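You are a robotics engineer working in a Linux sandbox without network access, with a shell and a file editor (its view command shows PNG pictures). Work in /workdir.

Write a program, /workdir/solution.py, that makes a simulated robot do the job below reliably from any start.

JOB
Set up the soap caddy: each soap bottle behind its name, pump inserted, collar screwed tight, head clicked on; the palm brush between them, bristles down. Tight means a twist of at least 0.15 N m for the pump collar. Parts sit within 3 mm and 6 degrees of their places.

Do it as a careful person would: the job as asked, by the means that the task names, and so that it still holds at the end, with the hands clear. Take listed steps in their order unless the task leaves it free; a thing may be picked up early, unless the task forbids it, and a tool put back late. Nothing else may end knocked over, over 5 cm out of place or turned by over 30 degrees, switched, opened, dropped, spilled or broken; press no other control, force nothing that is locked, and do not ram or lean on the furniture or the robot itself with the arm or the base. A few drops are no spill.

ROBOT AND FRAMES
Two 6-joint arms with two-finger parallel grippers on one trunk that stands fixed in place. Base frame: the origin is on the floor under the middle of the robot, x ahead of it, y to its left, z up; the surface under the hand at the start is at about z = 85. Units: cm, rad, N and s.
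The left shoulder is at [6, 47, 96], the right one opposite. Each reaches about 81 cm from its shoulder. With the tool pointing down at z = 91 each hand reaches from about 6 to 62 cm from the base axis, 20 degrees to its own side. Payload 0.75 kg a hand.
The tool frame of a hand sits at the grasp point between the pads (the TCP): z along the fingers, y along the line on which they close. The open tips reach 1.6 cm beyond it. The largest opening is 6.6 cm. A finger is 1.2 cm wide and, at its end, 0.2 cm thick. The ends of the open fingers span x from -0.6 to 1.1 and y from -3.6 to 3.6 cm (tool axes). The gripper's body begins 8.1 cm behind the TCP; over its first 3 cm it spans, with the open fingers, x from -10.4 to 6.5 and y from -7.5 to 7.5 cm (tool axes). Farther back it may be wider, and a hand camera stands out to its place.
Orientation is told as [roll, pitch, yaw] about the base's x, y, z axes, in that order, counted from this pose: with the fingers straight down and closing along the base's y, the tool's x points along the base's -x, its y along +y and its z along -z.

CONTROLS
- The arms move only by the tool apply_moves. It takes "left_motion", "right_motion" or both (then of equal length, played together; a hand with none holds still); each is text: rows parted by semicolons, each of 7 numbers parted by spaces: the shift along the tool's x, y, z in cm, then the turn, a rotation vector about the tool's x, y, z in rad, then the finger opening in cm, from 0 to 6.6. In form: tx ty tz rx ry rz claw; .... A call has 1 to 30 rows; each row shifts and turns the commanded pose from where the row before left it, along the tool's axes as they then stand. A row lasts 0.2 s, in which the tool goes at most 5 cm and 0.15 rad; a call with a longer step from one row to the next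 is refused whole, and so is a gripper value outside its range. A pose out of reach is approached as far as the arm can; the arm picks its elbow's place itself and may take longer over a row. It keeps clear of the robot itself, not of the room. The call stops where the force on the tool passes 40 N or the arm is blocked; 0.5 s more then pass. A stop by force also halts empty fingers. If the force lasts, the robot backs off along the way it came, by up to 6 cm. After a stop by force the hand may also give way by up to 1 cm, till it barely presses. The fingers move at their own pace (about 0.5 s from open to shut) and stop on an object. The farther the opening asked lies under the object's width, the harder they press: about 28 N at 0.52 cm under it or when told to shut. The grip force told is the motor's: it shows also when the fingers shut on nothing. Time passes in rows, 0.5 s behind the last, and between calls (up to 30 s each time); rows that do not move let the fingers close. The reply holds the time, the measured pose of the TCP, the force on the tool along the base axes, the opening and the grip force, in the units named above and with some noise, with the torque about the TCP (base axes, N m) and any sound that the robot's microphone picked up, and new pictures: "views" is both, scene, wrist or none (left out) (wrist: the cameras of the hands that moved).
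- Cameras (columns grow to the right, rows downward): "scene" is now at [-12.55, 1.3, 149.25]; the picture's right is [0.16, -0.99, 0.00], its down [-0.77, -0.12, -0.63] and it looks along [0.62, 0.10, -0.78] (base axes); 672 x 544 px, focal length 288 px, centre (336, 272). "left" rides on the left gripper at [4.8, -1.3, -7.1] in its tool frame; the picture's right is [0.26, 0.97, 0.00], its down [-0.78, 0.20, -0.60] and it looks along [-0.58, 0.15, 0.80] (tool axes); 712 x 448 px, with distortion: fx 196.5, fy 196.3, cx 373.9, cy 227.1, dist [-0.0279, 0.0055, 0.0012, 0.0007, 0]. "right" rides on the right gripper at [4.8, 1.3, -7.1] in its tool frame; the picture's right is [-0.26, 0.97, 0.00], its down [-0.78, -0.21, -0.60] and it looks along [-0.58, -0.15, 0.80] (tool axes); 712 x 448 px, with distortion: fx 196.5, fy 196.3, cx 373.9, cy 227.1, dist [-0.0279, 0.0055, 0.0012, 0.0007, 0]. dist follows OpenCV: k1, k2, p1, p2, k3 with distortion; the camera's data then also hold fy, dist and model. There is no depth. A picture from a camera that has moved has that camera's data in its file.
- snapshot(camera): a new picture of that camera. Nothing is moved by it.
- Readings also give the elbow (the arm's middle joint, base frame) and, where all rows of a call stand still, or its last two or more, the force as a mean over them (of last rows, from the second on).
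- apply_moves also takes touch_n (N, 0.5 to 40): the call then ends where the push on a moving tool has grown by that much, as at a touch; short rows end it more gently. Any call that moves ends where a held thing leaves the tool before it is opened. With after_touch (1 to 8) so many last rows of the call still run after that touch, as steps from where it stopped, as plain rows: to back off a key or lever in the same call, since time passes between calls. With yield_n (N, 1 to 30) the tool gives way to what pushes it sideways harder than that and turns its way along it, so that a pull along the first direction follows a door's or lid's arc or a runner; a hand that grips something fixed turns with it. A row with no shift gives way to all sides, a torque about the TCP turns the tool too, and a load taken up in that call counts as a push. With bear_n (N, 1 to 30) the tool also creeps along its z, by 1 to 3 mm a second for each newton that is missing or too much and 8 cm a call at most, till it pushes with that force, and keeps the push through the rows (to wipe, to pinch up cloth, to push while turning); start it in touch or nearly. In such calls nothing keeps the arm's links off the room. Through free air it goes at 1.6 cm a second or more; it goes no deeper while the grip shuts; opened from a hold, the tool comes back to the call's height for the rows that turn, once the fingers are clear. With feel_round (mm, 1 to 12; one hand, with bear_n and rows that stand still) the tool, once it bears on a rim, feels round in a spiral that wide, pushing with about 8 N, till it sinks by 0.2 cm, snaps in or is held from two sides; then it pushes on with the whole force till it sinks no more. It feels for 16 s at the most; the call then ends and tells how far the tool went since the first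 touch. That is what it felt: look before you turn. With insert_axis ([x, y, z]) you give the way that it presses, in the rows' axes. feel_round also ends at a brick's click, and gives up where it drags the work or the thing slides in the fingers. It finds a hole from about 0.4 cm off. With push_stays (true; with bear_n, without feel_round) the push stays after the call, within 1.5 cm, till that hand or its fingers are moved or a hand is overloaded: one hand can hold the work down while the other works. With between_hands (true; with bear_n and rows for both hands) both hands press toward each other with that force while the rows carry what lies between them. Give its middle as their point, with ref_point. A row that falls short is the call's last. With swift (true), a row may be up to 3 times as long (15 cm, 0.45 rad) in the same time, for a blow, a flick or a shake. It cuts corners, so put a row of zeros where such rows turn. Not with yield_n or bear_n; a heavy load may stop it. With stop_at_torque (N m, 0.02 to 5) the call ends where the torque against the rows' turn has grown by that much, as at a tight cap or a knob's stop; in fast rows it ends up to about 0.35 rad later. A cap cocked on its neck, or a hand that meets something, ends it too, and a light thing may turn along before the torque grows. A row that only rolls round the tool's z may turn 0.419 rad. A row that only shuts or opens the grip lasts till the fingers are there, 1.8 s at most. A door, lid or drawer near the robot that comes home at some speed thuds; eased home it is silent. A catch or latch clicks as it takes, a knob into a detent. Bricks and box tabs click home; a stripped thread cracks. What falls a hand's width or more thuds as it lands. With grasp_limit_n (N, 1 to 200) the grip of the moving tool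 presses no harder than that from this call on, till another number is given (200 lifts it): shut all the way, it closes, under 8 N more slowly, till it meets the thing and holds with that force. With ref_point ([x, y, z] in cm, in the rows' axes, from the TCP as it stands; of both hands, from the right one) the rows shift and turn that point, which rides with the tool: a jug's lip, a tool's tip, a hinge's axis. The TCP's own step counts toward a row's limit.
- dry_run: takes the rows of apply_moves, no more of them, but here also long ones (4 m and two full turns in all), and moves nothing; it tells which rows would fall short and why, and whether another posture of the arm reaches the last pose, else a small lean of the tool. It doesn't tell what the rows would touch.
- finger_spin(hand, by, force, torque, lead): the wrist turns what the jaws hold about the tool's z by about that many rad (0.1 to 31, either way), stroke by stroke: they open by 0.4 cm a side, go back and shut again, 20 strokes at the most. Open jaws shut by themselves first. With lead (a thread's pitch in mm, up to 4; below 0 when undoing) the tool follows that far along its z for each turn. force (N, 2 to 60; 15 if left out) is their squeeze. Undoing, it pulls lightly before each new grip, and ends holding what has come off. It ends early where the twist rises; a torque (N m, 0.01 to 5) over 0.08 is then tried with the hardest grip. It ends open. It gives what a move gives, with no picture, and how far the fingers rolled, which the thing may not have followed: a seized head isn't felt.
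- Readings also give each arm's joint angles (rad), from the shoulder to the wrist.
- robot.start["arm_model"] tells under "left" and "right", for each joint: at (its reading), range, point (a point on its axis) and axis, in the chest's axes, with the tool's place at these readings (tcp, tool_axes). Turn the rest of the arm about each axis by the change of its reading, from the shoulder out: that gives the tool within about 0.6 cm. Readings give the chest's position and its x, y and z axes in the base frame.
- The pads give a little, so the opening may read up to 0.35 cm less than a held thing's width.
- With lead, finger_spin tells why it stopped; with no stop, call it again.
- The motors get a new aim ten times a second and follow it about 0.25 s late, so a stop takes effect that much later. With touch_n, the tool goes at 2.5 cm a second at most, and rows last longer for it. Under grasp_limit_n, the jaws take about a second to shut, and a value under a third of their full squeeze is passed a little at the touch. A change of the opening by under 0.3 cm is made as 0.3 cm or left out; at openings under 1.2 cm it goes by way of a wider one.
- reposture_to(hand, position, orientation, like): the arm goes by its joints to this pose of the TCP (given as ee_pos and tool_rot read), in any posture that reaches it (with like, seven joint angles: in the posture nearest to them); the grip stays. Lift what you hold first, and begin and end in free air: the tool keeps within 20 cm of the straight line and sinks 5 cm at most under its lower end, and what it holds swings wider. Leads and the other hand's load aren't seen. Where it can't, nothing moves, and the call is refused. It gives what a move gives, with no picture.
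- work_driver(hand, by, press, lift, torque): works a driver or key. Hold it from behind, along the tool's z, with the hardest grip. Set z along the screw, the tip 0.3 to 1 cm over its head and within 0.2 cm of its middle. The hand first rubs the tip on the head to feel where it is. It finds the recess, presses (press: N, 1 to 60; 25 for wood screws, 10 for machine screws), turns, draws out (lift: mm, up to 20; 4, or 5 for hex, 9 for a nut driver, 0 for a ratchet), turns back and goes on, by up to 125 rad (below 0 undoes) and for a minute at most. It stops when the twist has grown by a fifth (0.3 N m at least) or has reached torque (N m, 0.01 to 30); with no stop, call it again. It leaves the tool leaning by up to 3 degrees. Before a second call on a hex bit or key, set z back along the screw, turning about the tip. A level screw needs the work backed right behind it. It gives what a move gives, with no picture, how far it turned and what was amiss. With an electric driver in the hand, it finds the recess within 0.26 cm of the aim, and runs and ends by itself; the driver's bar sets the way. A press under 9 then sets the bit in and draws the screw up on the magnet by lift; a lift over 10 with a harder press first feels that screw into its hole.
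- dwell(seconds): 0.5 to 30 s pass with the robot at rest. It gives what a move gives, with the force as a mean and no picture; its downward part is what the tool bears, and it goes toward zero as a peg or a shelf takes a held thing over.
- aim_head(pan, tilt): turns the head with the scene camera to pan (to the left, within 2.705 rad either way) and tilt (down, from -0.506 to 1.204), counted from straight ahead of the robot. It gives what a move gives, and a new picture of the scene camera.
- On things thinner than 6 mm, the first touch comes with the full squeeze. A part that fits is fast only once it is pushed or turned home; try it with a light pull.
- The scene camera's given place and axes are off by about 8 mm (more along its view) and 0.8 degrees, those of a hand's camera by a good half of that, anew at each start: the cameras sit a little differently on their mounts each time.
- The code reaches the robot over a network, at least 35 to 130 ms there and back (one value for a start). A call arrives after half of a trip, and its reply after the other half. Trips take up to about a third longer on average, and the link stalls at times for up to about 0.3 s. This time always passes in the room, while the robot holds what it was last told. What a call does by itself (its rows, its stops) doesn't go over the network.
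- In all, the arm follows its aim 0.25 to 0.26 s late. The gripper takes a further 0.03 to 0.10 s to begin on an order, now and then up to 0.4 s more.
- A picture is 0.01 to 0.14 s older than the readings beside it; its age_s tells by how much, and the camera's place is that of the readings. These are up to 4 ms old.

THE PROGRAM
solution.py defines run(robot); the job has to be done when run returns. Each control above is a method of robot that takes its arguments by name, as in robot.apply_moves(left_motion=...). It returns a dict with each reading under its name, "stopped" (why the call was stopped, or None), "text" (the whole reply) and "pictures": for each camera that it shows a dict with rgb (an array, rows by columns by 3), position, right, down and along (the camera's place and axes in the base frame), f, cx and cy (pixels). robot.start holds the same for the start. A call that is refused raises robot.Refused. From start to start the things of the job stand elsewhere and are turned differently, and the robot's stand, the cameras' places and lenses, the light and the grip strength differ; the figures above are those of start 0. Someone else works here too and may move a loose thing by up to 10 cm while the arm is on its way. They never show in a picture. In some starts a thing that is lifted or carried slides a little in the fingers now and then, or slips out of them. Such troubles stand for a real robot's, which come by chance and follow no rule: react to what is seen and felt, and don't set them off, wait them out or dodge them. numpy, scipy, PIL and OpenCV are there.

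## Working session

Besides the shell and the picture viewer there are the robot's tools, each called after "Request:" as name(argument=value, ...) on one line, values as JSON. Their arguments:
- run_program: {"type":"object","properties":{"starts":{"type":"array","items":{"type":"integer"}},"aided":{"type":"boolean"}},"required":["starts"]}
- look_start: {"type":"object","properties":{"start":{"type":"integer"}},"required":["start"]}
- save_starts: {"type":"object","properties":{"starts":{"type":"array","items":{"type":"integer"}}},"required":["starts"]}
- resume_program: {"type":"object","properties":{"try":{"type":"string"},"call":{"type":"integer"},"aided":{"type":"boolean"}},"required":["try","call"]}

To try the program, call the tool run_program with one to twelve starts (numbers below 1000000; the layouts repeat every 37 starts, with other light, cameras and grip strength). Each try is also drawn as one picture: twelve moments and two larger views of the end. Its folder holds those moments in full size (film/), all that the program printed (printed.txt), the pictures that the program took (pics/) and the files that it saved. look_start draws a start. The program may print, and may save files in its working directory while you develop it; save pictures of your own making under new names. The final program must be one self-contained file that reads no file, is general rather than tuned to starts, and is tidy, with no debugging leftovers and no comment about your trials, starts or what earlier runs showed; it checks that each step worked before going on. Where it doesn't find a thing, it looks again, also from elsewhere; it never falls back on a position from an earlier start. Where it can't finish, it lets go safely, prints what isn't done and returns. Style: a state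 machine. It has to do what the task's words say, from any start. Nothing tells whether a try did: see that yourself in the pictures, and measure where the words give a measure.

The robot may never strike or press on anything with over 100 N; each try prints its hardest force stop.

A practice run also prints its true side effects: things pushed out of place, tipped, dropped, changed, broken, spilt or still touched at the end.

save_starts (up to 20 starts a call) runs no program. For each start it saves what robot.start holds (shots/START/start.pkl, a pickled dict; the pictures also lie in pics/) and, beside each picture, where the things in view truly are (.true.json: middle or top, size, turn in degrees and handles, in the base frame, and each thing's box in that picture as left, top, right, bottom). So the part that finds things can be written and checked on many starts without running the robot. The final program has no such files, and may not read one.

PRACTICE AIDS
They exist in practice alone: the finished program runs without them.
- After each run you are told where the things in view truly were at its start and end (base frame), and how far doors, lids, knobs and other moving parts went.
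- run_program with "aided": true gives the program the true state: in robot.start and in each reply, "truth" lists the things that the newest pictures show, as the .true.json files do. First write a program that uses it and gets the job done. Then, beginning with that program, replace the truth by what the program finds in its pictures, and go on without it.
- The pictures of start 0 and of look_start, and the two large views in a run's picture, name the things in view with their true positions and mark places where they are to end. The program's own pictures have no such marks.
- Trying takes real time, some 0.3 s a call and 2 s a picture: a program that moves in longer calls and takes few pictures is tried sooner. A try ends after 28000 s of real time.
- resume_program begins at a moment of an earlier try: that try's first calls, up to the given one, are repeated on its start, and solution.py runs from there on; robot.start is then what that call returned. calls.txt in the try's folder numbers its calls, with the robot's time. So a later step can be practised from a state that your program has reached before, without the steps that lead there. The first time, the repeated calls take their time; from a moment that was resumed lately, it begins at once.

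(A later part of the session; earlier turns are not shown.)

View /workdir/dev/g.png

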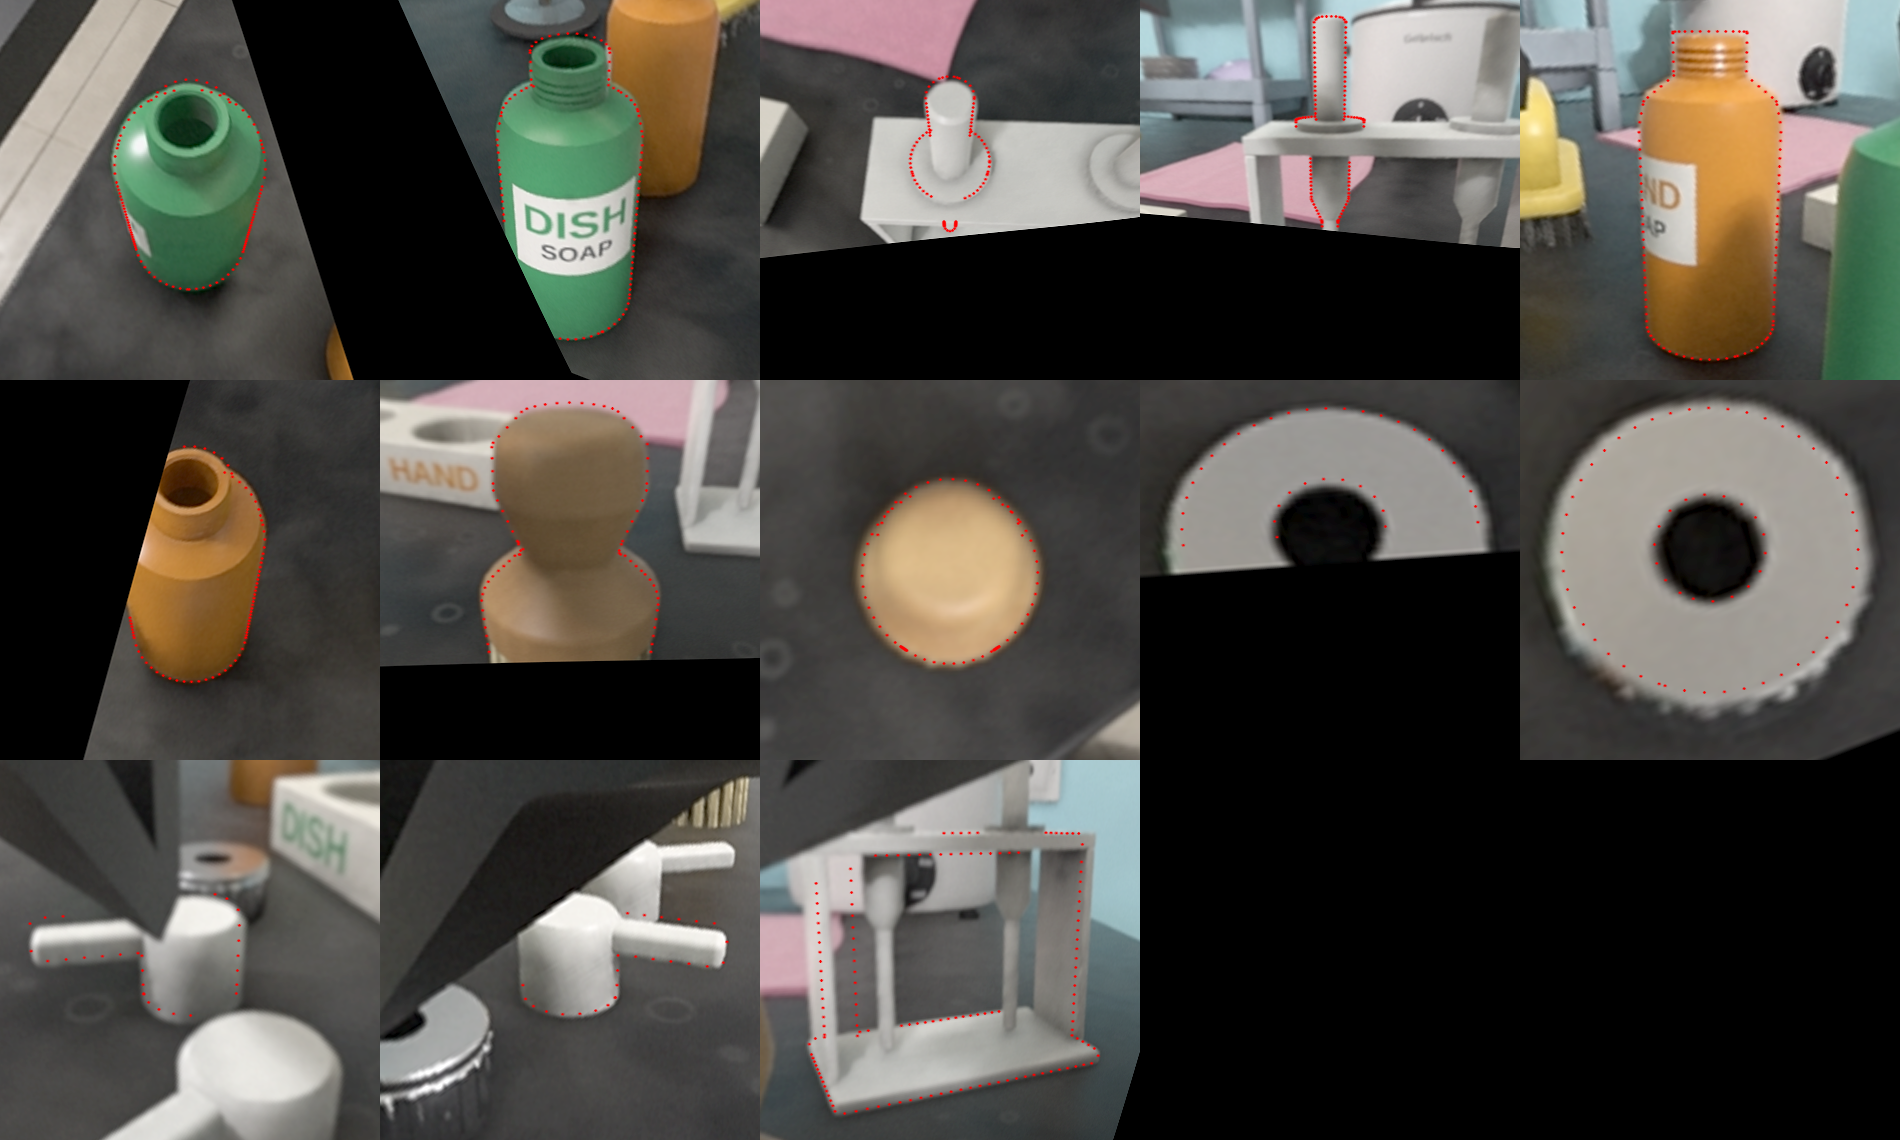

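```bash
cd /workdir; ls; ls dev src runs; cat src/a_geometry.py; cat dev/build.sh
```

```text
__pycache__
dev
pics
runs
shots
solution.py
src
start0
dev:
all.py
build.sh
cam.py
devlib.py
e1.py
e2.py
e3.py
e4.py
e5.py
e6.py
e7.py
e8.py
g.png
g2.png
grid.py
kin.py
lib0.py
m1.png
mont.py
reach.py
t1.py
t10.py
t11.py
t12.py
t13.py
t14.py
t15.py
t16.py
t2.py
t3.py
t4.py
t5.py
t6.py
t7.py
t8.py
t9.py
tab.py
vis.py

runs:
002_start1
004_start1
005_start1
005_start11
006_start1
007_start1
008_start1
008_start11
009_start1
009_start11
010_start1
011_start1
012_start1
013_start1
014_start1
015_start1
016_start1
017_start1
018_start1

src:
a_geometry.py
b_arm.py
c_things.py
d_calib.py
import cv2
import numpy as np
from scipy.spatial.transform import Rotation

UP = np.array([0.0, 0.0, 1.0])
TOOL_DOWN = np.diag([-1.0, 1.0, -1.0])
COUNTER = 85.0


# ---------------------------------------------------------------- geometry

def turn(vector):
    """Rotation matrix of a rotation vector."""
    return cv2.Rodrigues(np.array(vector, float))[0]


def turn_vector(matrix):
    return Rotation.from_matrix(matrix).as_rotvec()


def about_z(angle):
    return turn([0.0, 0.0, angle])


def leaning(heading, lean, roll=0.0):
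    """Tool axes with the fingers leaning from straight down toward a heading."""
    return about_z(heading) @ turn([0.0, -lean, 0.0]) @ TOOL_DOWN @ about_z(roll)


def unit(vector):
    return vector / (np.linalg.norm(vector, axis=-1, keepdims=True) + 1e-12)


def wrap(angle):
    return (angle + np.pi) % (2 * np.pi) - np.pi


def norm(vector):
    return float(np.linalg.norm(vector))


def cross(a, b):
    a, b = np.asarray(a), np.asarray(b)
    return a[..., [1, 2, 0]] * b[..., [2, 0, 1]] - a[..., [2, 0, 1]] * b[..., [1, 2, 0]]


def sample(image, pixels):
    """Bilinear image values at an array of pixel positions."""
    flat = pixels.reshape(-1, 2).astype(np.float32)
    count = len(flat)
    grid = np.resize(flat, (count // 1024 + 1, 1024, 2))
    values = cv2.remap(image, grid[..., 0], grid[..., 1], cv2.INTER_LINEAR,
                       borderMode=cv2.BORDER_REPLICATE)
    return values.reshape((-1,) + image.shape[2:])[:count].reshape(pixels.shape[:-1] + image.shape[2:])


class View:
    """One picture with its lens and the best known pose of its camera."""

    def __init__(self, picture):
        self.rgb = picture["rgb"]
        self.position = np.array(picture["position"], float)
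        axes = np.array([picture["right"], picture["down"], picture["along"]], float).T
        self.axes = Rotation.from_matrix(axes).as_matrix()
        self.focal = np.array([picture["f"], picture.get("fy", picture["f"])], float)
        self.centre = np.array([picture["cx"], picture["cy"]], float) - 0.5
        self.distortion = np.array(picture.get("dist", np.zeros(5)), float)
        self.colour = cv2.GaussianBlur(self.rgb.astype(np.float32), (0, 0), 0.7)
        self.free = np.zeros(self.rgb.shape[:2], np.float32)
        self.free[4:-4, 4:-4] = 1.0
        self.arm = self.joints = self.gap = None
        self.tints = {}

    def tint(self, weights):
        """The picture's colours mixed into one channel."""
        if weights not in self.tints:
            self.tints[weights] = self.colour @ np.float32(weights)
        return self.tints[weights]

    def local(self, points):
        return (np.asarray(points, float) - self.position) @ self.axes

    def pixels(self, local):
        depth = np.maximum(local[..., 2], 0.3)
        x, y = np.clip(local[..., 0] / depth, -3, 3), np.clip(local[..., 1] / depth, -3, 3)
        k1, k2, p1, p2, k3 = self.distortion
        r2 = x * x + y * y
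        gain = 1 + r2 * (k1 + r2 * (k2 + r2 * k3))
        u = x * gain + 2 * p1 * x * y + p2 * (r2 + 2 * x * x)
        v = y * gain + p1 * (r2 + 2 * y * y) + 2 * p2 * x * y
        return np.stack([u, v], -1) * self.focal + self.centre

    def project(self, points):
        return self.pixels(self.local(points))

    def rays(self, pixels):
        lens = np.array([[self.focal[0], 0, self.centre[0]], [0, self.focal[1], self.centre[1]], [0, 0, 1]])
        flat = cv2.undistortPointsIter(np.asarray(pixels, float).reshape(-1, 1, 2), lens,
                                       self.distortion, None, None, (3, 30, 1e-5)).reshape(-1, 2)
        return np.c_[flat, np.ones(len(flat))] @ self.axes.T

    def on_level(self, pixels, height):
        """Where the pixels' rays meet the level plane at this height."""
        rays = self.rays(pixels)
        return self.position + rays * ((height - self.position[2]) / np.minimum(rays[:, 2], -1e-6))[:, None]

    def sees(self, points):
        return (sample(self.free, self.project(points)) > 0.99) & (self.local(points)[..., 2] > 1)

    def outline(self, points, tangents, outward):
        """Pixels of points on an outline, and its outward normals in the picture."""
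        pixels = self.project(points)
        along = self.project(points + 0.02 * tangents) - pixels
        normals = unit(np.c_[along[:, 1], -along[:, 0]])
        side = ((self.project(points + 0.02 * outward) - pixels) * normals).sum(1)
        return pixels, normals * np.where(side < 0, -1.0, 1.0)[:, None]
#!/bin/bash
# build.sh [experiment file]
cd /workdir; cat src/*.py dev/devlib.py > dev/all.py; cat dev/all.py $1 > solution.py; python3 -m py_compile solution.py
```

```bash
cd /workdir; cat src/b_arm.py
```

```text
# ---------------------------------------------------------------- arms

MOVING_JOINTS = [0, 1, 3, 4, 5, 6]
JOINT_PLAY = np.radians([0.32, 0.72, 0.40, 0.14, 0.14, 0.16])
LEAST_ELBOW = 0.45
OPEN = 6.6
# Cross sections of a finger: z, least and most x, and its inner and outer face beyond half the opening.
FINGER = np.array([[1.6, -0.35, 0.9, 0.0, 0.3], [-1.5, -1.3, 1.7, 0.2, 1.5], [-4.0, -2.1, 2.3, 0.4, 2.6],
                   [-5.2, -2.5, 3.0, 0.5, 2.9], [-6.0, -2.4, 2.7, 0.55, 2.9], [-8.1, -2.4, 2.5, 0.55, 2.9]])


def finger_corners(section, gap, side):
    z, least, most, inner, outer = section
    return np.array([[x, side * (gap / 2 + y), z] for x in (least, most) for y in (inner, outer)])


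def mask_fingers(view, offset, rotation):
    """Strike the hand's own fingers from the usable part of its camera's picture."""
    hidden = np.zeros(view.free.shape, np.uint8)
    for side in (-1, 1):
        for near, far in zip(FINGER, FINGER[1:]):
            corners = np.vstack([finger_corners(near + share * (far - near), view.gap, side)
                                 for share in np.linspace(0, 1, 6)])
            local = (corners - offset) @ rotation
            cv2.fillConvexPoly(hidden, cv2.convexHull(np.int32(view.pixels(local[local[:, 2] > 0.3]))), 1)
    view.free[cv2.dilate(hidden, np.ones((9, 9), np.uint8)) > 0] = 0


class Arm:
    """Kinematics and motion of one arm. Poses are true poses; joints are as the motors read them."""

    def __init__(self, robot, name):
        self.robot, self.name = robot, name
        start, model = robot.start, robot.start["arm_model"][name]
        origin = np.array(start["chest position"])
        chest = Rotation.from_matrix(np.array(start["chest axes"]).T).as_matrix()
        self.zero = np.array(model["at"])[MOVING_JOINTS]
        self.limits = np.array(model["range"])[MOVING_JOINTS]
        self.pivots = np.array(model["point"])[MOVING_JOINTS] @ chest.T + origin
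        self.hinges = unit(np.array(model["axis"])[MOVING_JOINTS] @ chest.T)
        self.tcp = chest @ model["tcp"] + origin
        self.tool = chest @ Rotation.from_matrix(np.array(model["tool_axes"]).T).as_matrix()
        self.shoulder = self.pivots[1]
        self.side = float(np.sign(self.shoulder[1]))
        view = View(start["pictures"][name])
        self.given_mount = self.tool.T @ (view.position - self.tcp), self.tool.T @ view.axes
        # Joint offsets, shift of the arm's foot, shift and turn of the camera on its mount.
        self.errors = np.zeros(15)
        self.opening = OPEN
        self.lag = np.zeros(6)
        self.read(start)

    # Kinematics

    def chain(self, joints):
        """The TCP's pose and the joints' pivots and axes for exact joint angles."""
        rotation, shift = np.eye(3), np.zeros(3)
        pivots, hinges = np.empty((6, 3)), np.empty((6, 3))
        for k in range(6):
            pivots[k], hinges[k] = rotation @ self.pivots[k] + shift, rotation @ self.hinges[k]
            rotation = rotation @ turn(self.hinges[k] * (joints[k] - self.zero[k]))
            shift = pivots[k] - rotation @ self.pivots[k]
        return rotation @ self.tcp + shift, rotation @ self.tool, pivots, hinges

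    def true_chain(self, joints):
        point, axes, pivots, hinges = self.chain(joints + self.errors[:6])
        return point + self.errors[6:9], axes, pivots + self.errors[6:9], hinges

    def pose(self, joints=None):
        return self.true_chain(self.joints if joints is None else joints)[:2]

    def mount(self):
        return self.given_mount[0] + self.errors[9:12], turn(self.errors[12:15]) @ self.given_mount[1]

    def camera_pose(self, joints):
        (point, axes), (offset, rotation) = self.pose(joints), self.mount()
        return point + axes @ offset, axes @ rotation

    def descend(self, chain, point, axes, seed, stiffness, heading_weight):
        """Damped least squares from the seed toward a pose. Returns the joints and what is left."""
        joints, weights = seed.copy(), np.array([1, 1, 1, 20, 20, heading_weight])
        for _ in range(40):
            at, at_axes, pivots, hinges = chain(joints)
            error = np.r_[point - at, cv2.Rodrigues(axes @ at_axes.T)[0].ravel()]
            jacobian = np.vstack([cross(hinges, at - pivots).T, hinges.T]) * weights[:, None]
            step = np.linalg.solve(jacobian.T @ jacobian + (stiffness ** 2 + 0.05) * np.eye(6),
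                                   jacobian.T @ (error * weights) + stiffness ** 2 * (seed - joints))
            joints = joints + step / max(1.0, np.abs(step).max() / 0.3)
            if np.abs(step).max() < 1e-4:
                break
        return joints, error

    def solve(self, point, axes, seed=None):
        """Joints near the seed that bring the TCP to a pose, or None where it is out of reach."""
        seed = self.joints if seed is None else seed
        joints, error = self.descend(self.true_chain, point, axes, seed, 0.3, 6.0)
        within = (joints > self.limits[:, 0] + 0.08).all() and (joints < self.limits[:, 1] - 0.08).all()
        close = norm(error[:3]) < 0.05 and norm(error[3:5]) < 0.004 and abs(error[5]) < 0.05
        return joints if within and close and joints[2] > LEAST_ELBOW else None

    def heading_to(self, point):
        return float(np.arctan2(*(point - self.shoulder)[1::-1]))

    def distance_to(self, point):
        return norm((point - self.shoulder)[:2])

    def posture(self, point, axes):
        """Joints for a pose with the elbow up and the wrist not flipped, or None."""
        wrist = point - norm(self.tcp - self.pivots[4]) * axes[:, 2]
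        if norm(wrist - self.shoulder) > 62:
            return None
        seed = np.array([0.0, 0.1, 1.4, 0.0, 1.0, 0.0])
        seed[0] = self.zero[0] + self.hinges[0, 2] * wrap(self.heading_to(wrist) - self.heading_to(self.pivots[4]))
        for _ in range(2):
            seed = self.descend(self.true_chain, point, axes, seed, 0.5, 20.0)[0]
        if abs(seed[3]) > 2.0:
            seed[3:] = wrap(seed[3] + np.pi), -seed[4], wrap(seed[5] + np.pi)
        return self.solve(point, axes, seed)

    def line(self, point, axes=None, seed=None, step=1.0):
        """Joint path along a straight line to a pose, or None."""
        joints = self.joints if seed is None else seed
        at, at_axes = self.pose(joints)
        rotation = np.zeros(3) if axes is None else turn_vector(axes @ at_axes.T)
        count = int(max(1, np.ceil(norm(point - at) / step), np.ceil(norm(rotation) / 0.1)))
        path = []
        for share in np.arange(1, count + 1) / count:
            joints = self.solve(at + share * (point - at), turn(share * rotation) @ at_axes, joints)
            if joints is None:
                return None
            path.append(joints)
        return path

    def sweep(self, goal, seed=None, step=3.5):
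        """Joint path that turns all joints evenly to the goal."""
        seed = self.joints if seed is None else seed
        poses = [self.pose(seed + share * (goal - seed)) for share in np.linspace(0, 1, 7)]
        size = max(max(norm(b[0] - a[0]) / step, norm(turn_vector(b[1] @ a[1].T)) / 0.11)
                   for a, b in zip(poses, poses[1:]))
        count = int(max(1, np.ceil(6 * size), np.ceil(np.abs(goal - seed).max() / 0.15)))
        return [seed + (goal - seed) * k / count for k in range(1, count + 1)]

    # Readings

    def read(self, reply):
        """Take over a reply's readings. Returns the hand camera's view, if it has one."""
        self.reply, name = reply, self.name
        self.gap = reply[name + "_finger_gap"]
        self.force = np.array(reply.get(name + "_mean force", reply[name + "_wrist_force"]))
        point = np.array(reply[name + "_ee_pos"])
        axes = Rotation.from_euler("xyz", reply[name + "_tool_rot"]).as_matrix() @ TOOL_DOWN
        picture = (reply.get("pictures") or {}).get(name)
        view = View(picture) if picture else None
        if view:
            axes = view.axes @ self.given_mount[1].T
            point = view.position - axes @ self.given_mount[0]
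        angles = np.array(reply[name + "_joint angles"])[MOVING_JOINTS]
        self.joints = self.descend(self.chain, point, axes, angles, 2.0, 20.0)[0]
        if view:
            view.arm, view.joints, view.gap = self, self.joints, self.gap
            view.position, view.axes = self.camera_pose(self.joints)
            mask_fingers(view, *self.mount())
        return view

    def look(self):
        still = {self.name + "_motion": f"0 0 0 0 0 0 {self.opening:.2f}"}
        return self.read(self.robot.apply_moves(**still, views="wrist"))

    # Motion

    def rows(self, aims, openings):
        """Rows that take the command through these joint angles."""
        point, axes = self.chain(self.joints + self.lag)[:2]
        rows = []
        for aim, opening in zip(aims, openings):
            next_point, next_axes = self.chain(aim)[:2]
            rotation = turn_vector(axes.T @ next_axes)
            count = int(max(1, np.ceil(norm(next_point - point) / 4.8), np.ceil(norm(rotation) / 0.145)))
            for k in range(count):
                shift = (axes @ turn(rotation * k / count)).T @ (next_point - point) / count
                rows.append(" ".join(f"{value:.5f}" for value in (*shift, *rotation / count, opening)))
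            point, axes = next_point, next_axes
        return rows

    def send(self, rows, **options):
        for first in range(0, len(rows), 30):
            motion = {self.name + "_motion": ";".join(rows[first:first + 30])}
            self.read(self.robot.apply_moves(**motion, **options))
            if self.reply["stopped"]:
                break
        return self.reply["stopped"]

    def follow(self, path, opening=None, rest=0, **options):
        """Run along a joint path, leading each joint by its play. Returns why it stopped, or None."""
        self.opening = self.opening if opening is None else opening
        at, lag, run, aims = self.joints.copy(), self.lag.copy(), np.zeros(6), []
        for joints in path:
            step = np.where(np.abs(joints - at) > 0.0008, joints - at, 0.0)
            lag = np.where(step != 0, np.sign(step) * JOINT_PLAY, lag)
            at, run = at + step, np.where(step * run < 0, 0.0, run) + step
            aims.append(at + lag)
        aims += [aims[-1]] * rest
        stopped = self.send(self.rows(aims, [self.opening] * len(aims)), **options)
        slack = np.clip(aims[-1] - self.joints, -JOINT_PLAY, JOINT_PLAY)
        self.lag = np.zeros(6) if stopped else np.where(np.abs(run) > 0.03, lag, slack)
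        return stopped

    def settle(self, point, axes, tolerance=0.08, tries=6):
        """Creep up on a pose till the readings agree with it."""
        for _ in range(tries):
            at, at_axes = self.pose()
            goal = self.solve(point, axes)
            if goal is None or (norm(at - point) < tolerance and norm(turn_vector(axes @ at_axes.T)[:2]) < 0.01):
                break
            self.follow([goal], rest=1)
        return norm(self.pose()[0] - point)

    def grip(self, opening, **options):
        self.opening = opening
        self.send([f"0 0 0 0 0 0 {opening:.2f}"] * 3, **options)
```

```bash
cd /workdir; cat src/c_things.py; cat src/d_calib.py
```

```text
# ---------------------------------------------------------------- things

class Shape:
    """A body of revolution (heights and radii) with boxes on it (middle and half size), in its own axes."""

    def __init__(self, tint, profile=(), boxes=(), rings=(), two_way=False):
        self.tint, self.rings, self.two_way = tint, rings, two_way
        self.boxes = np.array(boxes, float).reshape(-1, 2, 3)
        self.profile = np.array([(profile[0][0], 0), *profile, (profile[-1][0], 0)] if profile else []).reshape(-1, 2)
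        around = np.linspace(0, 2 * np.pi, 12, endpoint=False)
        skin = [circle(z, r, around) for a, b in zip(self.profile, self.profile[1:])
                for z, r in np.linspace(a, b, int(norm(b - a) / 1.5) + 1, endpoint=False) if r > 0]
        self.skin = np.vstack(skin + [box_points(middle, half, 1.5) for middle, half in self.boxes])
        self.height = self.skin[:, 2].max()
        self.radius = np.linalg.norm(self.skin[:, :2], axis=1).max()

    def distance(self, points):
        """Signed distance of points from the surface."""
        nearest = np.full(len(points), np.inf)
        if len(self.profile):
            flat = np.c_[points[:, 2], np.hypot(points[:, 0], points[:, 1])]
            offsets, edges = flat[:, None] - self.profile[:-1], np.diff(self.profile, axis=0)
            share = np.clip((offsets * edges).sum(-1) / (edges ** 2).sum(-1), 0, 1)
            nearest = np.sqrt(((offsets - share[..., None] * edges) ** 2).sum(-1).min(1))
            nearest[flat[:, 1] < np.interp(flat[:, 0], *self.profile.T, left=-1, right=-1)] *= -1
        for middle, half in self.boxes:
            beyond = np.abs(points - middle) - half
            nearest = np.minimum(nearest, np.linalg.norm(np.maximum(beyond, 0), axis=1) + np.minimum(beyond.max(1), 0))
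        return nearest

    def outline(self, eye, step):
        """Points, tangents and outward directions of the edges that show from the eye."""
        if self.rings:
            return join([arc(z, r, np.arange(0, 2 * np.pi, step / r), (0, way)) for z, r, way in self.rings])
        parts = [box_outline(eye, middle, half, step) for middle, half in self.boxes]
        points, tangents, outward = join(parts + list(revolved_outline(self.profile, eye, step)))
        beside, sight = points + 0.12 * outward, unit(eye - points)
        line = beside[:, None] + np.linspace(-1, 1, 41)[:, None] ** 3 * 11 * sight[:, None]
        bare = self.distance(line.reshape(-1, 3)).reshape(line.shape[:2]).min(1) > 0
        return points[bare], tangents[bare], outward[bare]


def join(outlines):
    return tuple(np.vstack(column) for column in zip(*outlines))


def circle(z, radius, angles):
    return np.c_[radius * np.cos(angles), radius * np.sin(angles), np.full(len(angles), z)]


def arc(z, radius, angles, normal):
    return circle(z, radius, angles), circle(0, 1, angles + np.pi / 2), circle(*normal, angles)


def box_points(middle, half, step):
    """Points on the faces of a box."""
    grid = np.stack(np.meshgrid(*[np.linspace(-1, 1, int(2 * size / step) + 2) for size in half]), -1).reshape(-1, 3)
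    return middle + grid[np.abs(grid).max(1) > 0.999] * half


def box_outline(eye, middle, half, step):
    eye, parts = eye - middle, []
    for a in range(3):
        b, c = (a + 1) % 3, (a + 2) % 3
        along = np.arange(-half[a] + step * 0.7, half[a] - step / 2, step)
        for sign_b, sign_c in ((-1, -1), (-1, 1), (1, -1), (1, 1)):
            if (sign_b * eye[b] > half[b]) != (sign_c * eye[c] > half[c]):
                out = np.zeros((len(along), 3))
                out[:, b], out[:, c] = sign_b, sign_c
                parts.append((middle + out * half + along[:, None] * np.eye(3)[a],
                              np.tile(np.eye(3)[a], (len(along), 1)), unit(out)))
    return join(parts)


def revolved_outline(profile, eye, step):
    edges = np.diff(profile, axis=0)
    normals = unit(np.c_[-edges[:, 1], edges[:, 0]])
    away, toward = norm(eye[:2]), np.arctan2(eye[1], eye[0])
    for k, ((z, r), edge, (lift, flare)) in enumerate(zip(profile, edges, normals)):
        cosine = (r - lift * (eye[2] - z) / flare) / away if flare > 1e-3 else 2.0
        if abs(cosine) < 1:
            shares = np.arange(step / 2, norm(edge), step)[:, None] / norm(edge)
            for angle in toward + np.array([[-1], [1]]) * np.arccos(cosine):
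                along = circle(*edge, angle)
                yield (circle(z, r, angle) + shares * along, np.repeat(unit(along), len(shares), 0),
                       np.repeat(circle(lift, flare, angle), len(shares), 0))
        if k:
            angles = np.arange(0, 2 * np.pi, step / r)
            sight = eye - circle(z, r, angles)
            below, above = ((circle(*normal, angles) * sight).sum(1) > 0 for normal in normals[k - 1:k + 1])
            yield arc(z, r, angles[below != above], unit(normals[k - 1] + normals[k]))


GREY, GREENISH, REDDISH = (0.25, 0.5, 0.25), (-1.5, 1.5, 0.0), (1.0, 0.0, -1.0)
BOTTLE_PROFILE = [(0.0, 2.5), (0.15, 2.6), (8.3, 2.6), (9.2, 2.4), (10.1, 1.3), (11.6, 1.3)]
SHAPES = {
    "caddy": Shape(GREY, boxes=[[(0, 0, 1.55), (10.98, 3.49, 1.39)]]),
    "stand": Shape(GREY, boxes=[[(0, 0, 0.25), (5.5, 3.0, 0.25)], [(0, 0, 9.05), (5.0, 1.8, 0.35)],
                                [(4.7, 0, 4.6), (0.3, 1.8, 4.2)], [(-4.7, 0, 4.6), (0.3, 1.8, 4.2)]]),
    "dish bottle": Shape(GREENISH, BOTTLE_PROFILE),
    "hand bottle": Shape(REDDISH, BOTTLE_PROFILE),
    "insert": Shape(GREY, [(0.0, 0.33), (4.7, 0.33), (5.7, 0.75), (8.5, 0.75), (8.5, 1.25), (8.8, 1.25),
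                           (8.8, 0.53), (12.0, 0.53), (12.1, 0.45)], two_way=True),
    "collar": Shape(GREY, [(0.0, 1.7), (1.7, 1.7), (1.8, 1.6)], rings=[(1.8, 1.6, 1), (1.8, 0.6, -1)]),
    "head": Shape(GREY, [(0.0, 1.15), (2.05, 1.15), (2.2, 1.03)], [[(2.3, 0, 1.7), (1.3, 0.4, 0.35)]], two_way=True),
    "brush": Shape(REDDISH, [(0.0, 2.15), (3.0, 2.2), (4.1, 1.2), (4.6, 1.2), (5.9, 1.65), (6.8, 1.6), (7.4, 1.0)]),
}


class Thing:
    """A thing's kind and pose: the middle of its foot, and its axes."""

    def __init__(self, kind, foot, axes=np.eye(3)):
        self.kind, self.shape = kind, SHAPES[kind]
        self.foot, self.axes = np.array(foot, float), axes

    def at(self, local):
        return self.foot + np.asarray(local, float) @ self.axes.T

    def on_axis(self, height):
        return self.at([0, 0, height])

    def yaw(self):
        return float(np.arctan2(self.axes[1, 0], self.axes[0, 0]))

    def tilt(self):
        return float(np.arccos(np.clip(self.axes[2, 2], -1, 1)))

    def distance(self, points, within=3.0):
        """Signed distance of points from the thing, capped at a limit."""
        local = (points.reshape(-1, 3) - self.foot) @ self.axes
        near = ((np.hypot(local[:, 0], local[:, 1]) < self.shape.radius + within)
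                & (np.abs(local[:, 2] - self.shape.height / 2) < self.shape.height / 2 + within))
        distances = np.full(len(local), within)
        if near.any():
            distances[near] = np.minimum(self.shape.distance(local[near]), within)
        return distances.reshape(points.shape[:-1])

    def outline(self, view, others=(), step=None):
        """The edges that show in a view, less those that other things hide."""
        eye = (view.position - self.foot) @ self.axes
        step = step or max(0.1, min(0.4, self.shape.radius / 8))
        points, tangents, outward = (part @ self.axes.T for part in self.shape.outline(eye, step))
        points = points + self.foot
        sight = view.position - points
        depths = np.minimum(0.2 + np.linspace(0, 5, 36) ** 2, np.linalg.norm(sight, axis=1)[:, None])
        line = (points + 0.1 * outward)[:, None] + depths[..., None] * unit(sight)[:, None]
        bare = np.ones(len(points), bool)
        for other in others:
            if other is not self:
                bare &= other.distance(line, 0.2).min(1) > 0.1
        return points[bare], tangents[bare], outward[bare]


# ---------------------------------------------------------------- fitting things to pictures

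def find_edges(image, pixels, normals, reach, two_way):
    """Strongest fall (or change) of the image along each normal: the edge pixels and their contrast."""
    steps = np.arange(-reach - 1.5, reach + 1.51, 0.5)
    profile = sample(image, pixels[:, None] + steps[None, :, None] * normals[:, None])
    fall, steps = profile[:, :-4] - profile[:, 4:], steps[2:-2]
    if two_way:
        fall = np.sqrt(np.mean(fall ** 2, -1))
    best = np.argmax(fall[:, 1:-1] * np.exp(-0.5 * (steps[1:-1] / reach) ** 2), 1) + 1
    before, peak, after = (fall[np.arange(len(pixels)), best + k] for k in (-1, 0, 1))
    shift = steps[best] + 0.25 * np.clip((before - after) / np.minimum(before - 2 * peak + after, -1e-6), -2, 2)
    return pixels + shift[:, None] * normals, peak * ((peak >= before) & (peak >= after))


def edge_rows(view, shape, outline, reach, contrast=10):
    """Match an outline to edges: the points, their misfit in pixels, its gradient in space, how many are in view."""
    seen = view.sees(outline[0])
    if not seen.any():
        return np.zeros((0, 3)), np.zeros(0), np.zeros((0, 3)), 0
    points = outline[0][seen]
    pixels, normals = view.outline(*(part[seen] for part in outline))
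    image = view.colour if shape.two_way else view.tint(shape.tint)
    edges, strength = find_edges(image, pixels, normals, reach, shape.two_way)
    good = (strength > contrast) & (sample(view.free, edges) > 0.99)
    gradient = np.stack([((view.project(points + 0.01 * axis) - pixels) * normals).sum(1) * 100 for axis in np.eye(3)], 1)
    return points[good], ((pixels - edges) * normals).sum(1)[good], gradient[good], len(points)


def robust_weights(misfit, scale):
    return 1.0 / (1.0 + (misfit / scale) ** 2)


def edge_slope(view, shape, blur):
    """The gradient of a shape's tint, with the hidden parts of the picture blanked."""
    soft = cv2.GaussianBlur(view.tint(shape.tint), (0, 0), blur)
    return np.dstack([cv2.Sobel(soft, -1, 1, 0), cv2.Sobel(soft, -1, 0, 1)]) * view.free[..., None] * blur / 2


def slide_onto(thing, view, others, radius, turns=(0.0,)):
    """Shift a thing level, and turn it about the vertical, to where its outline best meets the picture's edges."""
    pixel = norm(thing.on_axis(thing.shape.height / 2) - view.position) / view.focal[0]
    step = max(2.5 * pixel, radius / 16)
    shifts = np.array([(x, y, 0) for x in np.arange(-radius, radius + step / 2, step)
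                       for y in np.arange(-radius, radius + step / 2, step) if np.hypot(x, y) <= radius])
    slope, best = edge_slope(view, thing.shape, max(1.5, 0.5 * step / pixel)), (-np.inf, thing.foot, thing.axes)
    for angle in turns:
        trial = Thing(thing.kind, thing.foot, about_z(angle) @ thing.axes)
        outline = trial.outline(view, [other for other in others if other is not thing])
        if len(outline[0]):
            falls = -(sample(slope, view.project(outline[0] + shifts[:, None])) * view.outline(*outline)[1]).sum(-1)
            scores = np.clip(falls, -15, 60).mean(1) * (1 - 0.1 * (shifts ** 2).sum(1) / radius ** 2)
            if scores.max() > best[0]:
                best = scores.max(), thing.foot + shifts[np.argmax(scores)], trial.axes
    thing.foot, thing.axes = best[1:]


def fit(thing, views, others, spread, frame=np.eye(3), pivot=0.0, reaches=(6, 4, 3, 2, 2)):
    """Settle a thing's pose on the edges in the views. Returns the share of its outline that lies on edges.

    spread: how far it may shift along, and turn about, the frame's axes; it turns about the height pivot."""
    spread = np.r_[spread, 0.3] + 1e-5
    change, share = np.zeros(7), 0.0
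    for reach in reaches:
        normal, pull, seen, met = np.diag(spread ** -2.0), change / spread ** 2, 0, 0
        middle = thing.on_axis(pivot)
        for view in views:
            points, misfit, gradient, count = edge_rows(view, thing.shape, thing.outline(view, others), reach)
            misfit = misfit + change[6]
            jacobian = np.c_[gradient @ frame, cross(points - middle, gradient) @ frame, np.ones(len(points))]
            weighted = jacobian.T * robust_weights(misfit, reach / 3) * 0.5
            normal, pull = normal + weighted @ jacobian, pull + weighted @ misfit
            seen, met = seen + count, met + (np.abs(misfit) < 1.2).sum()
        step = -np.linalg.solve(normal, pull)
        rotation = turn(frame @ step[3:6])
        thing.foot, thing.axes = middle + frame @ step[:3] + rotation @ (thing.foot - middle), rotation @ thing.axes
        change, share = change + step, met / max(seen, 25)
    return share


# ---------------------------------------------------------------- calibration

CADDY_MIDDLE = COUNTER + 1.55
ERROR_SPREAD = np.r_[[0.02, 0.015, 0.015, 0.04, 0.04, 0.04], [1.0] * 3, [0.4, 0.4, 0.7], [0.008] * 3]


def caddy_outline(view, caddy, step=0.4):
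    return Thing("caddy", np.r_[caddy[:2], COUNTER], about_z(caddy[2])).outline(view, step=step)


def lock_on_caddy(view, caddy, spread):
    """Turn and shift a view's camera till the caddy's outline lies on its edges. Returns the share that fits."""
    slope = edge_slope(view, SHAPES["caddy"], 2.0)
    outline = caddy_outline(view, caddy, 0.6)
    normals, local = view.outline(*outline)[1], view.local(outline[0])
    angles = np.arange(-spread, spread + 1e-6, 0.012)
    turns = np.array([turn([a, b, 0]) for a in angles for b in angles])
    scores = np.clip(-(sample(slope, view.pixels(local @ turns)) * normals).sum(-1), -10, 70).sum(1)
    view.axes = view.axes @ turns[np.argmax(scores)]
    origin, share = view.position.copy(), 0.0
    for reach in (9, 7, 5, 4, 3, 2, 2):
        points, misfit, gradient, seen = edge_rows(view, SHAPES["caddy"], caddy_outline(view, caddy), reach, 18)
        jacobian = -np.c_[gradient, cross(points - view.position, gradient)]
        weighted = jacobian.T * robust_weights(misfit, reach / 3)
        prior = np.diag([2.0] * 3 + [100.0] * 3)
        step = -np.linalg.solve(weighted @ jacobian + prior, weighted @ misfit + prior @ np.r_[view.position - origin, 0, 0, 0])
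        view.position, view.axes = view.position + step[:3], turn(step[3:]) @ view.axes
        share = (np.abs(misfit) < 1).sum() / max(seen, 60)
    return share


def error_jacobian(view, points, gradient):
    """How the misfit of points that stand in the room changes with the arm's errors."""
    _, axes, pivots, hinges = view.arm.true_chain(view.joints)
    joints = np.stack([(cross(hinge, points - pivot) * gradient).sum(1) for pivot, hinge in zip(pivots, hinges)], 1)
    return -np.c_[joints, gradient, gradient @ axes, cross(points - view.position, gradient) @ axes]


class Calibration:
    """Finds both arms' errors and the caddy's place from hand-camera views of the caddy."""

    def __init__(self, arms, caddy):
        self.arms, self.views = arms, []
        self.caddy, self.first_caddy = caddy.copy(), caddy.copy()
        self.bias = np.zeros(2)

    def place_camera(self, view):
        view.position, view.axes = view.arm.camera_pose(view.joints)

    def add(self, view):
        """Take in a view if the caddy shows in it."""
        known = sum(other.arm is view.arm for other in self.views)
        if lock_on_caddy(view, self.caddy, 0.2 if known < 2 else 0.1 if known < 5 else 0.04) < 0.55:
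            return False
        points = caddy_outline(view, self.caddy)[0]
        view.anchors = points, view.project(points)
        self.views.append(view)
        for reach in (None, None, None, 3, 2, 1.5):
            self.adjust(reach)
        return True

    def rows(self, view, reach):
        if reach:
            return edge_rows(view, SHAPES["caddy"], caddy_outline(view, self.caddy), reach, 18)[:3]
        points, pixels = view.anchors
        at = view.project(points)
        gradient = np.stack([(view.project(points + 0.01 * axis) - at) * 100 for axis in np.eye(3)], 2)
        return np.repeat(points, 2, 0), (at - pixels).ravel(), gradient.reshape(-1, 3)

    def adjust(self, reach):
        """One Gauss-Newton step over all views, against the edges or against each view's own fit."""
        spread = np.r_[ERROR_SPREAD, 0.3, ERROR_SPREAD, 0.3, 1.5, 1.5, 0.03]
        state = np.r_[self.arms[0].errors, self.bias[0], self.arms[1].errors, self.bias[1], self.caddy - self.first_caddy]
        normal, pull = np.diag(spread ** -2.0), state / spread ** 2
        self.fits = []
        for view in self.views:
            self.place_camera(view)
            index = self.arms.index(view.arm)
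            points, misfit, gradient = self.rows(view, reach)
            jacobian = np.zeros((len(points), 35))
            jacobian[:, 16 * index:16 * index + 15] = error_jacobian(view, points, gradient)
            if reach:
                misfit = misfit + self.bias[index]
                jacobian[:, 16 * index + 15] = 1
                jacobian[:, 32:] = np.c_[gradient[:, :2], cross(points - np.r_[self.caddy[:2], 0], gradient)[:, 2]]
            weighted = jacobian.T * robust_weights(misfit, reach / 3 if reach else 4.0) * (2.0 if reach else 0.1)
            normal, pull = normal + weighted @ jacobian, pull + weighted @ misfit
            self.fits.append((int((np.abs(misfit) < 1).sum()), float(np.sqrt(np.mean(misfit ** 2)))))
        step = -np.linalg.solve(normal, pull)
        self.covariance = np.linalg.inv(normal)
        for index, arm in enumerate(self.arms):
            arm.errors = arm.errors + step[16 * index:16 * index + 15]
            self.bias[index] += step[16 * index + 15]
        self.caddy = self.caddy + step[32:]
        for view in self.views:
            self.place_camera(view)


GRIPPER_BOX = np.array([[x, y, z] for x in (-10.4, 6.5) for y in (-7.5, 7.5) for z in (-8.1, -14)] + [[0, 3.6, 1.6], [0, -3.6, 1.6]])


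def lowest(arm, joints):
    point, axes = arm.pose(joints)
    return (GRIPPER_BOX @ axes.T + point)[:, 2].min()


def calibration_postures(arm, caddy, count):
    """Well spread postures from which the hand camera sees the caddy past the fingers."""
    middle, random, found = np.r_[caddy[:2], CADDY_MIDDLE], np.random.default_rng(0), []
    for _ in range(4000):
        point = np.r_[middle[:2] + random.uniform([-22, -10], [3, 18]) * [1, arm.side], COUNTER + random.uniform(18, 25)]
        axes = leaning(arm.heading_to(point) + random.uniform(-0.7, 0.7), random.uniform(0, 1.1),
                       random.choice([0, 1, -1]) * random.uniform(0, 1.6))
        offset, rotation = arm.mount()
        x, y, z = (middle - point - axes @ offset) @ axes @ rotation
        if point[0] < 22 or z < 5 or abs(x) > 0.6 * z or not -0.85 * z < y < -0.35 * z:
            continue
        joints = arm.posture(point, axes)
        if joints is not None and lowest(arm, joints) > COUNTER + 16 and abs(joints[3]) < 1.3 and joints[4] > 0.3:
            found.append(joints)
            if len(found) == 120:
                break
    found = np.array(found)
    scaled = found / found.std(0)
    chosen = [int(np.argmin(np.linalg.norm(scaled - scaled.mean(0), axis=1)))]
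    while len(chosen) < count:
        chosen.append(int(np.argmax(np.linalg.norm(scaled[:, None] - scaled[chosen], axis=2).min(1))))
    ordered = [chosen.pop(0)]
    while chosen:
        ordered.append(min(chosen, key=lambda k: np.abs(found[k] - found[ordered[-1]]).max()))
        chosen.remove(ordered[-1])
    return found[ordered]
```

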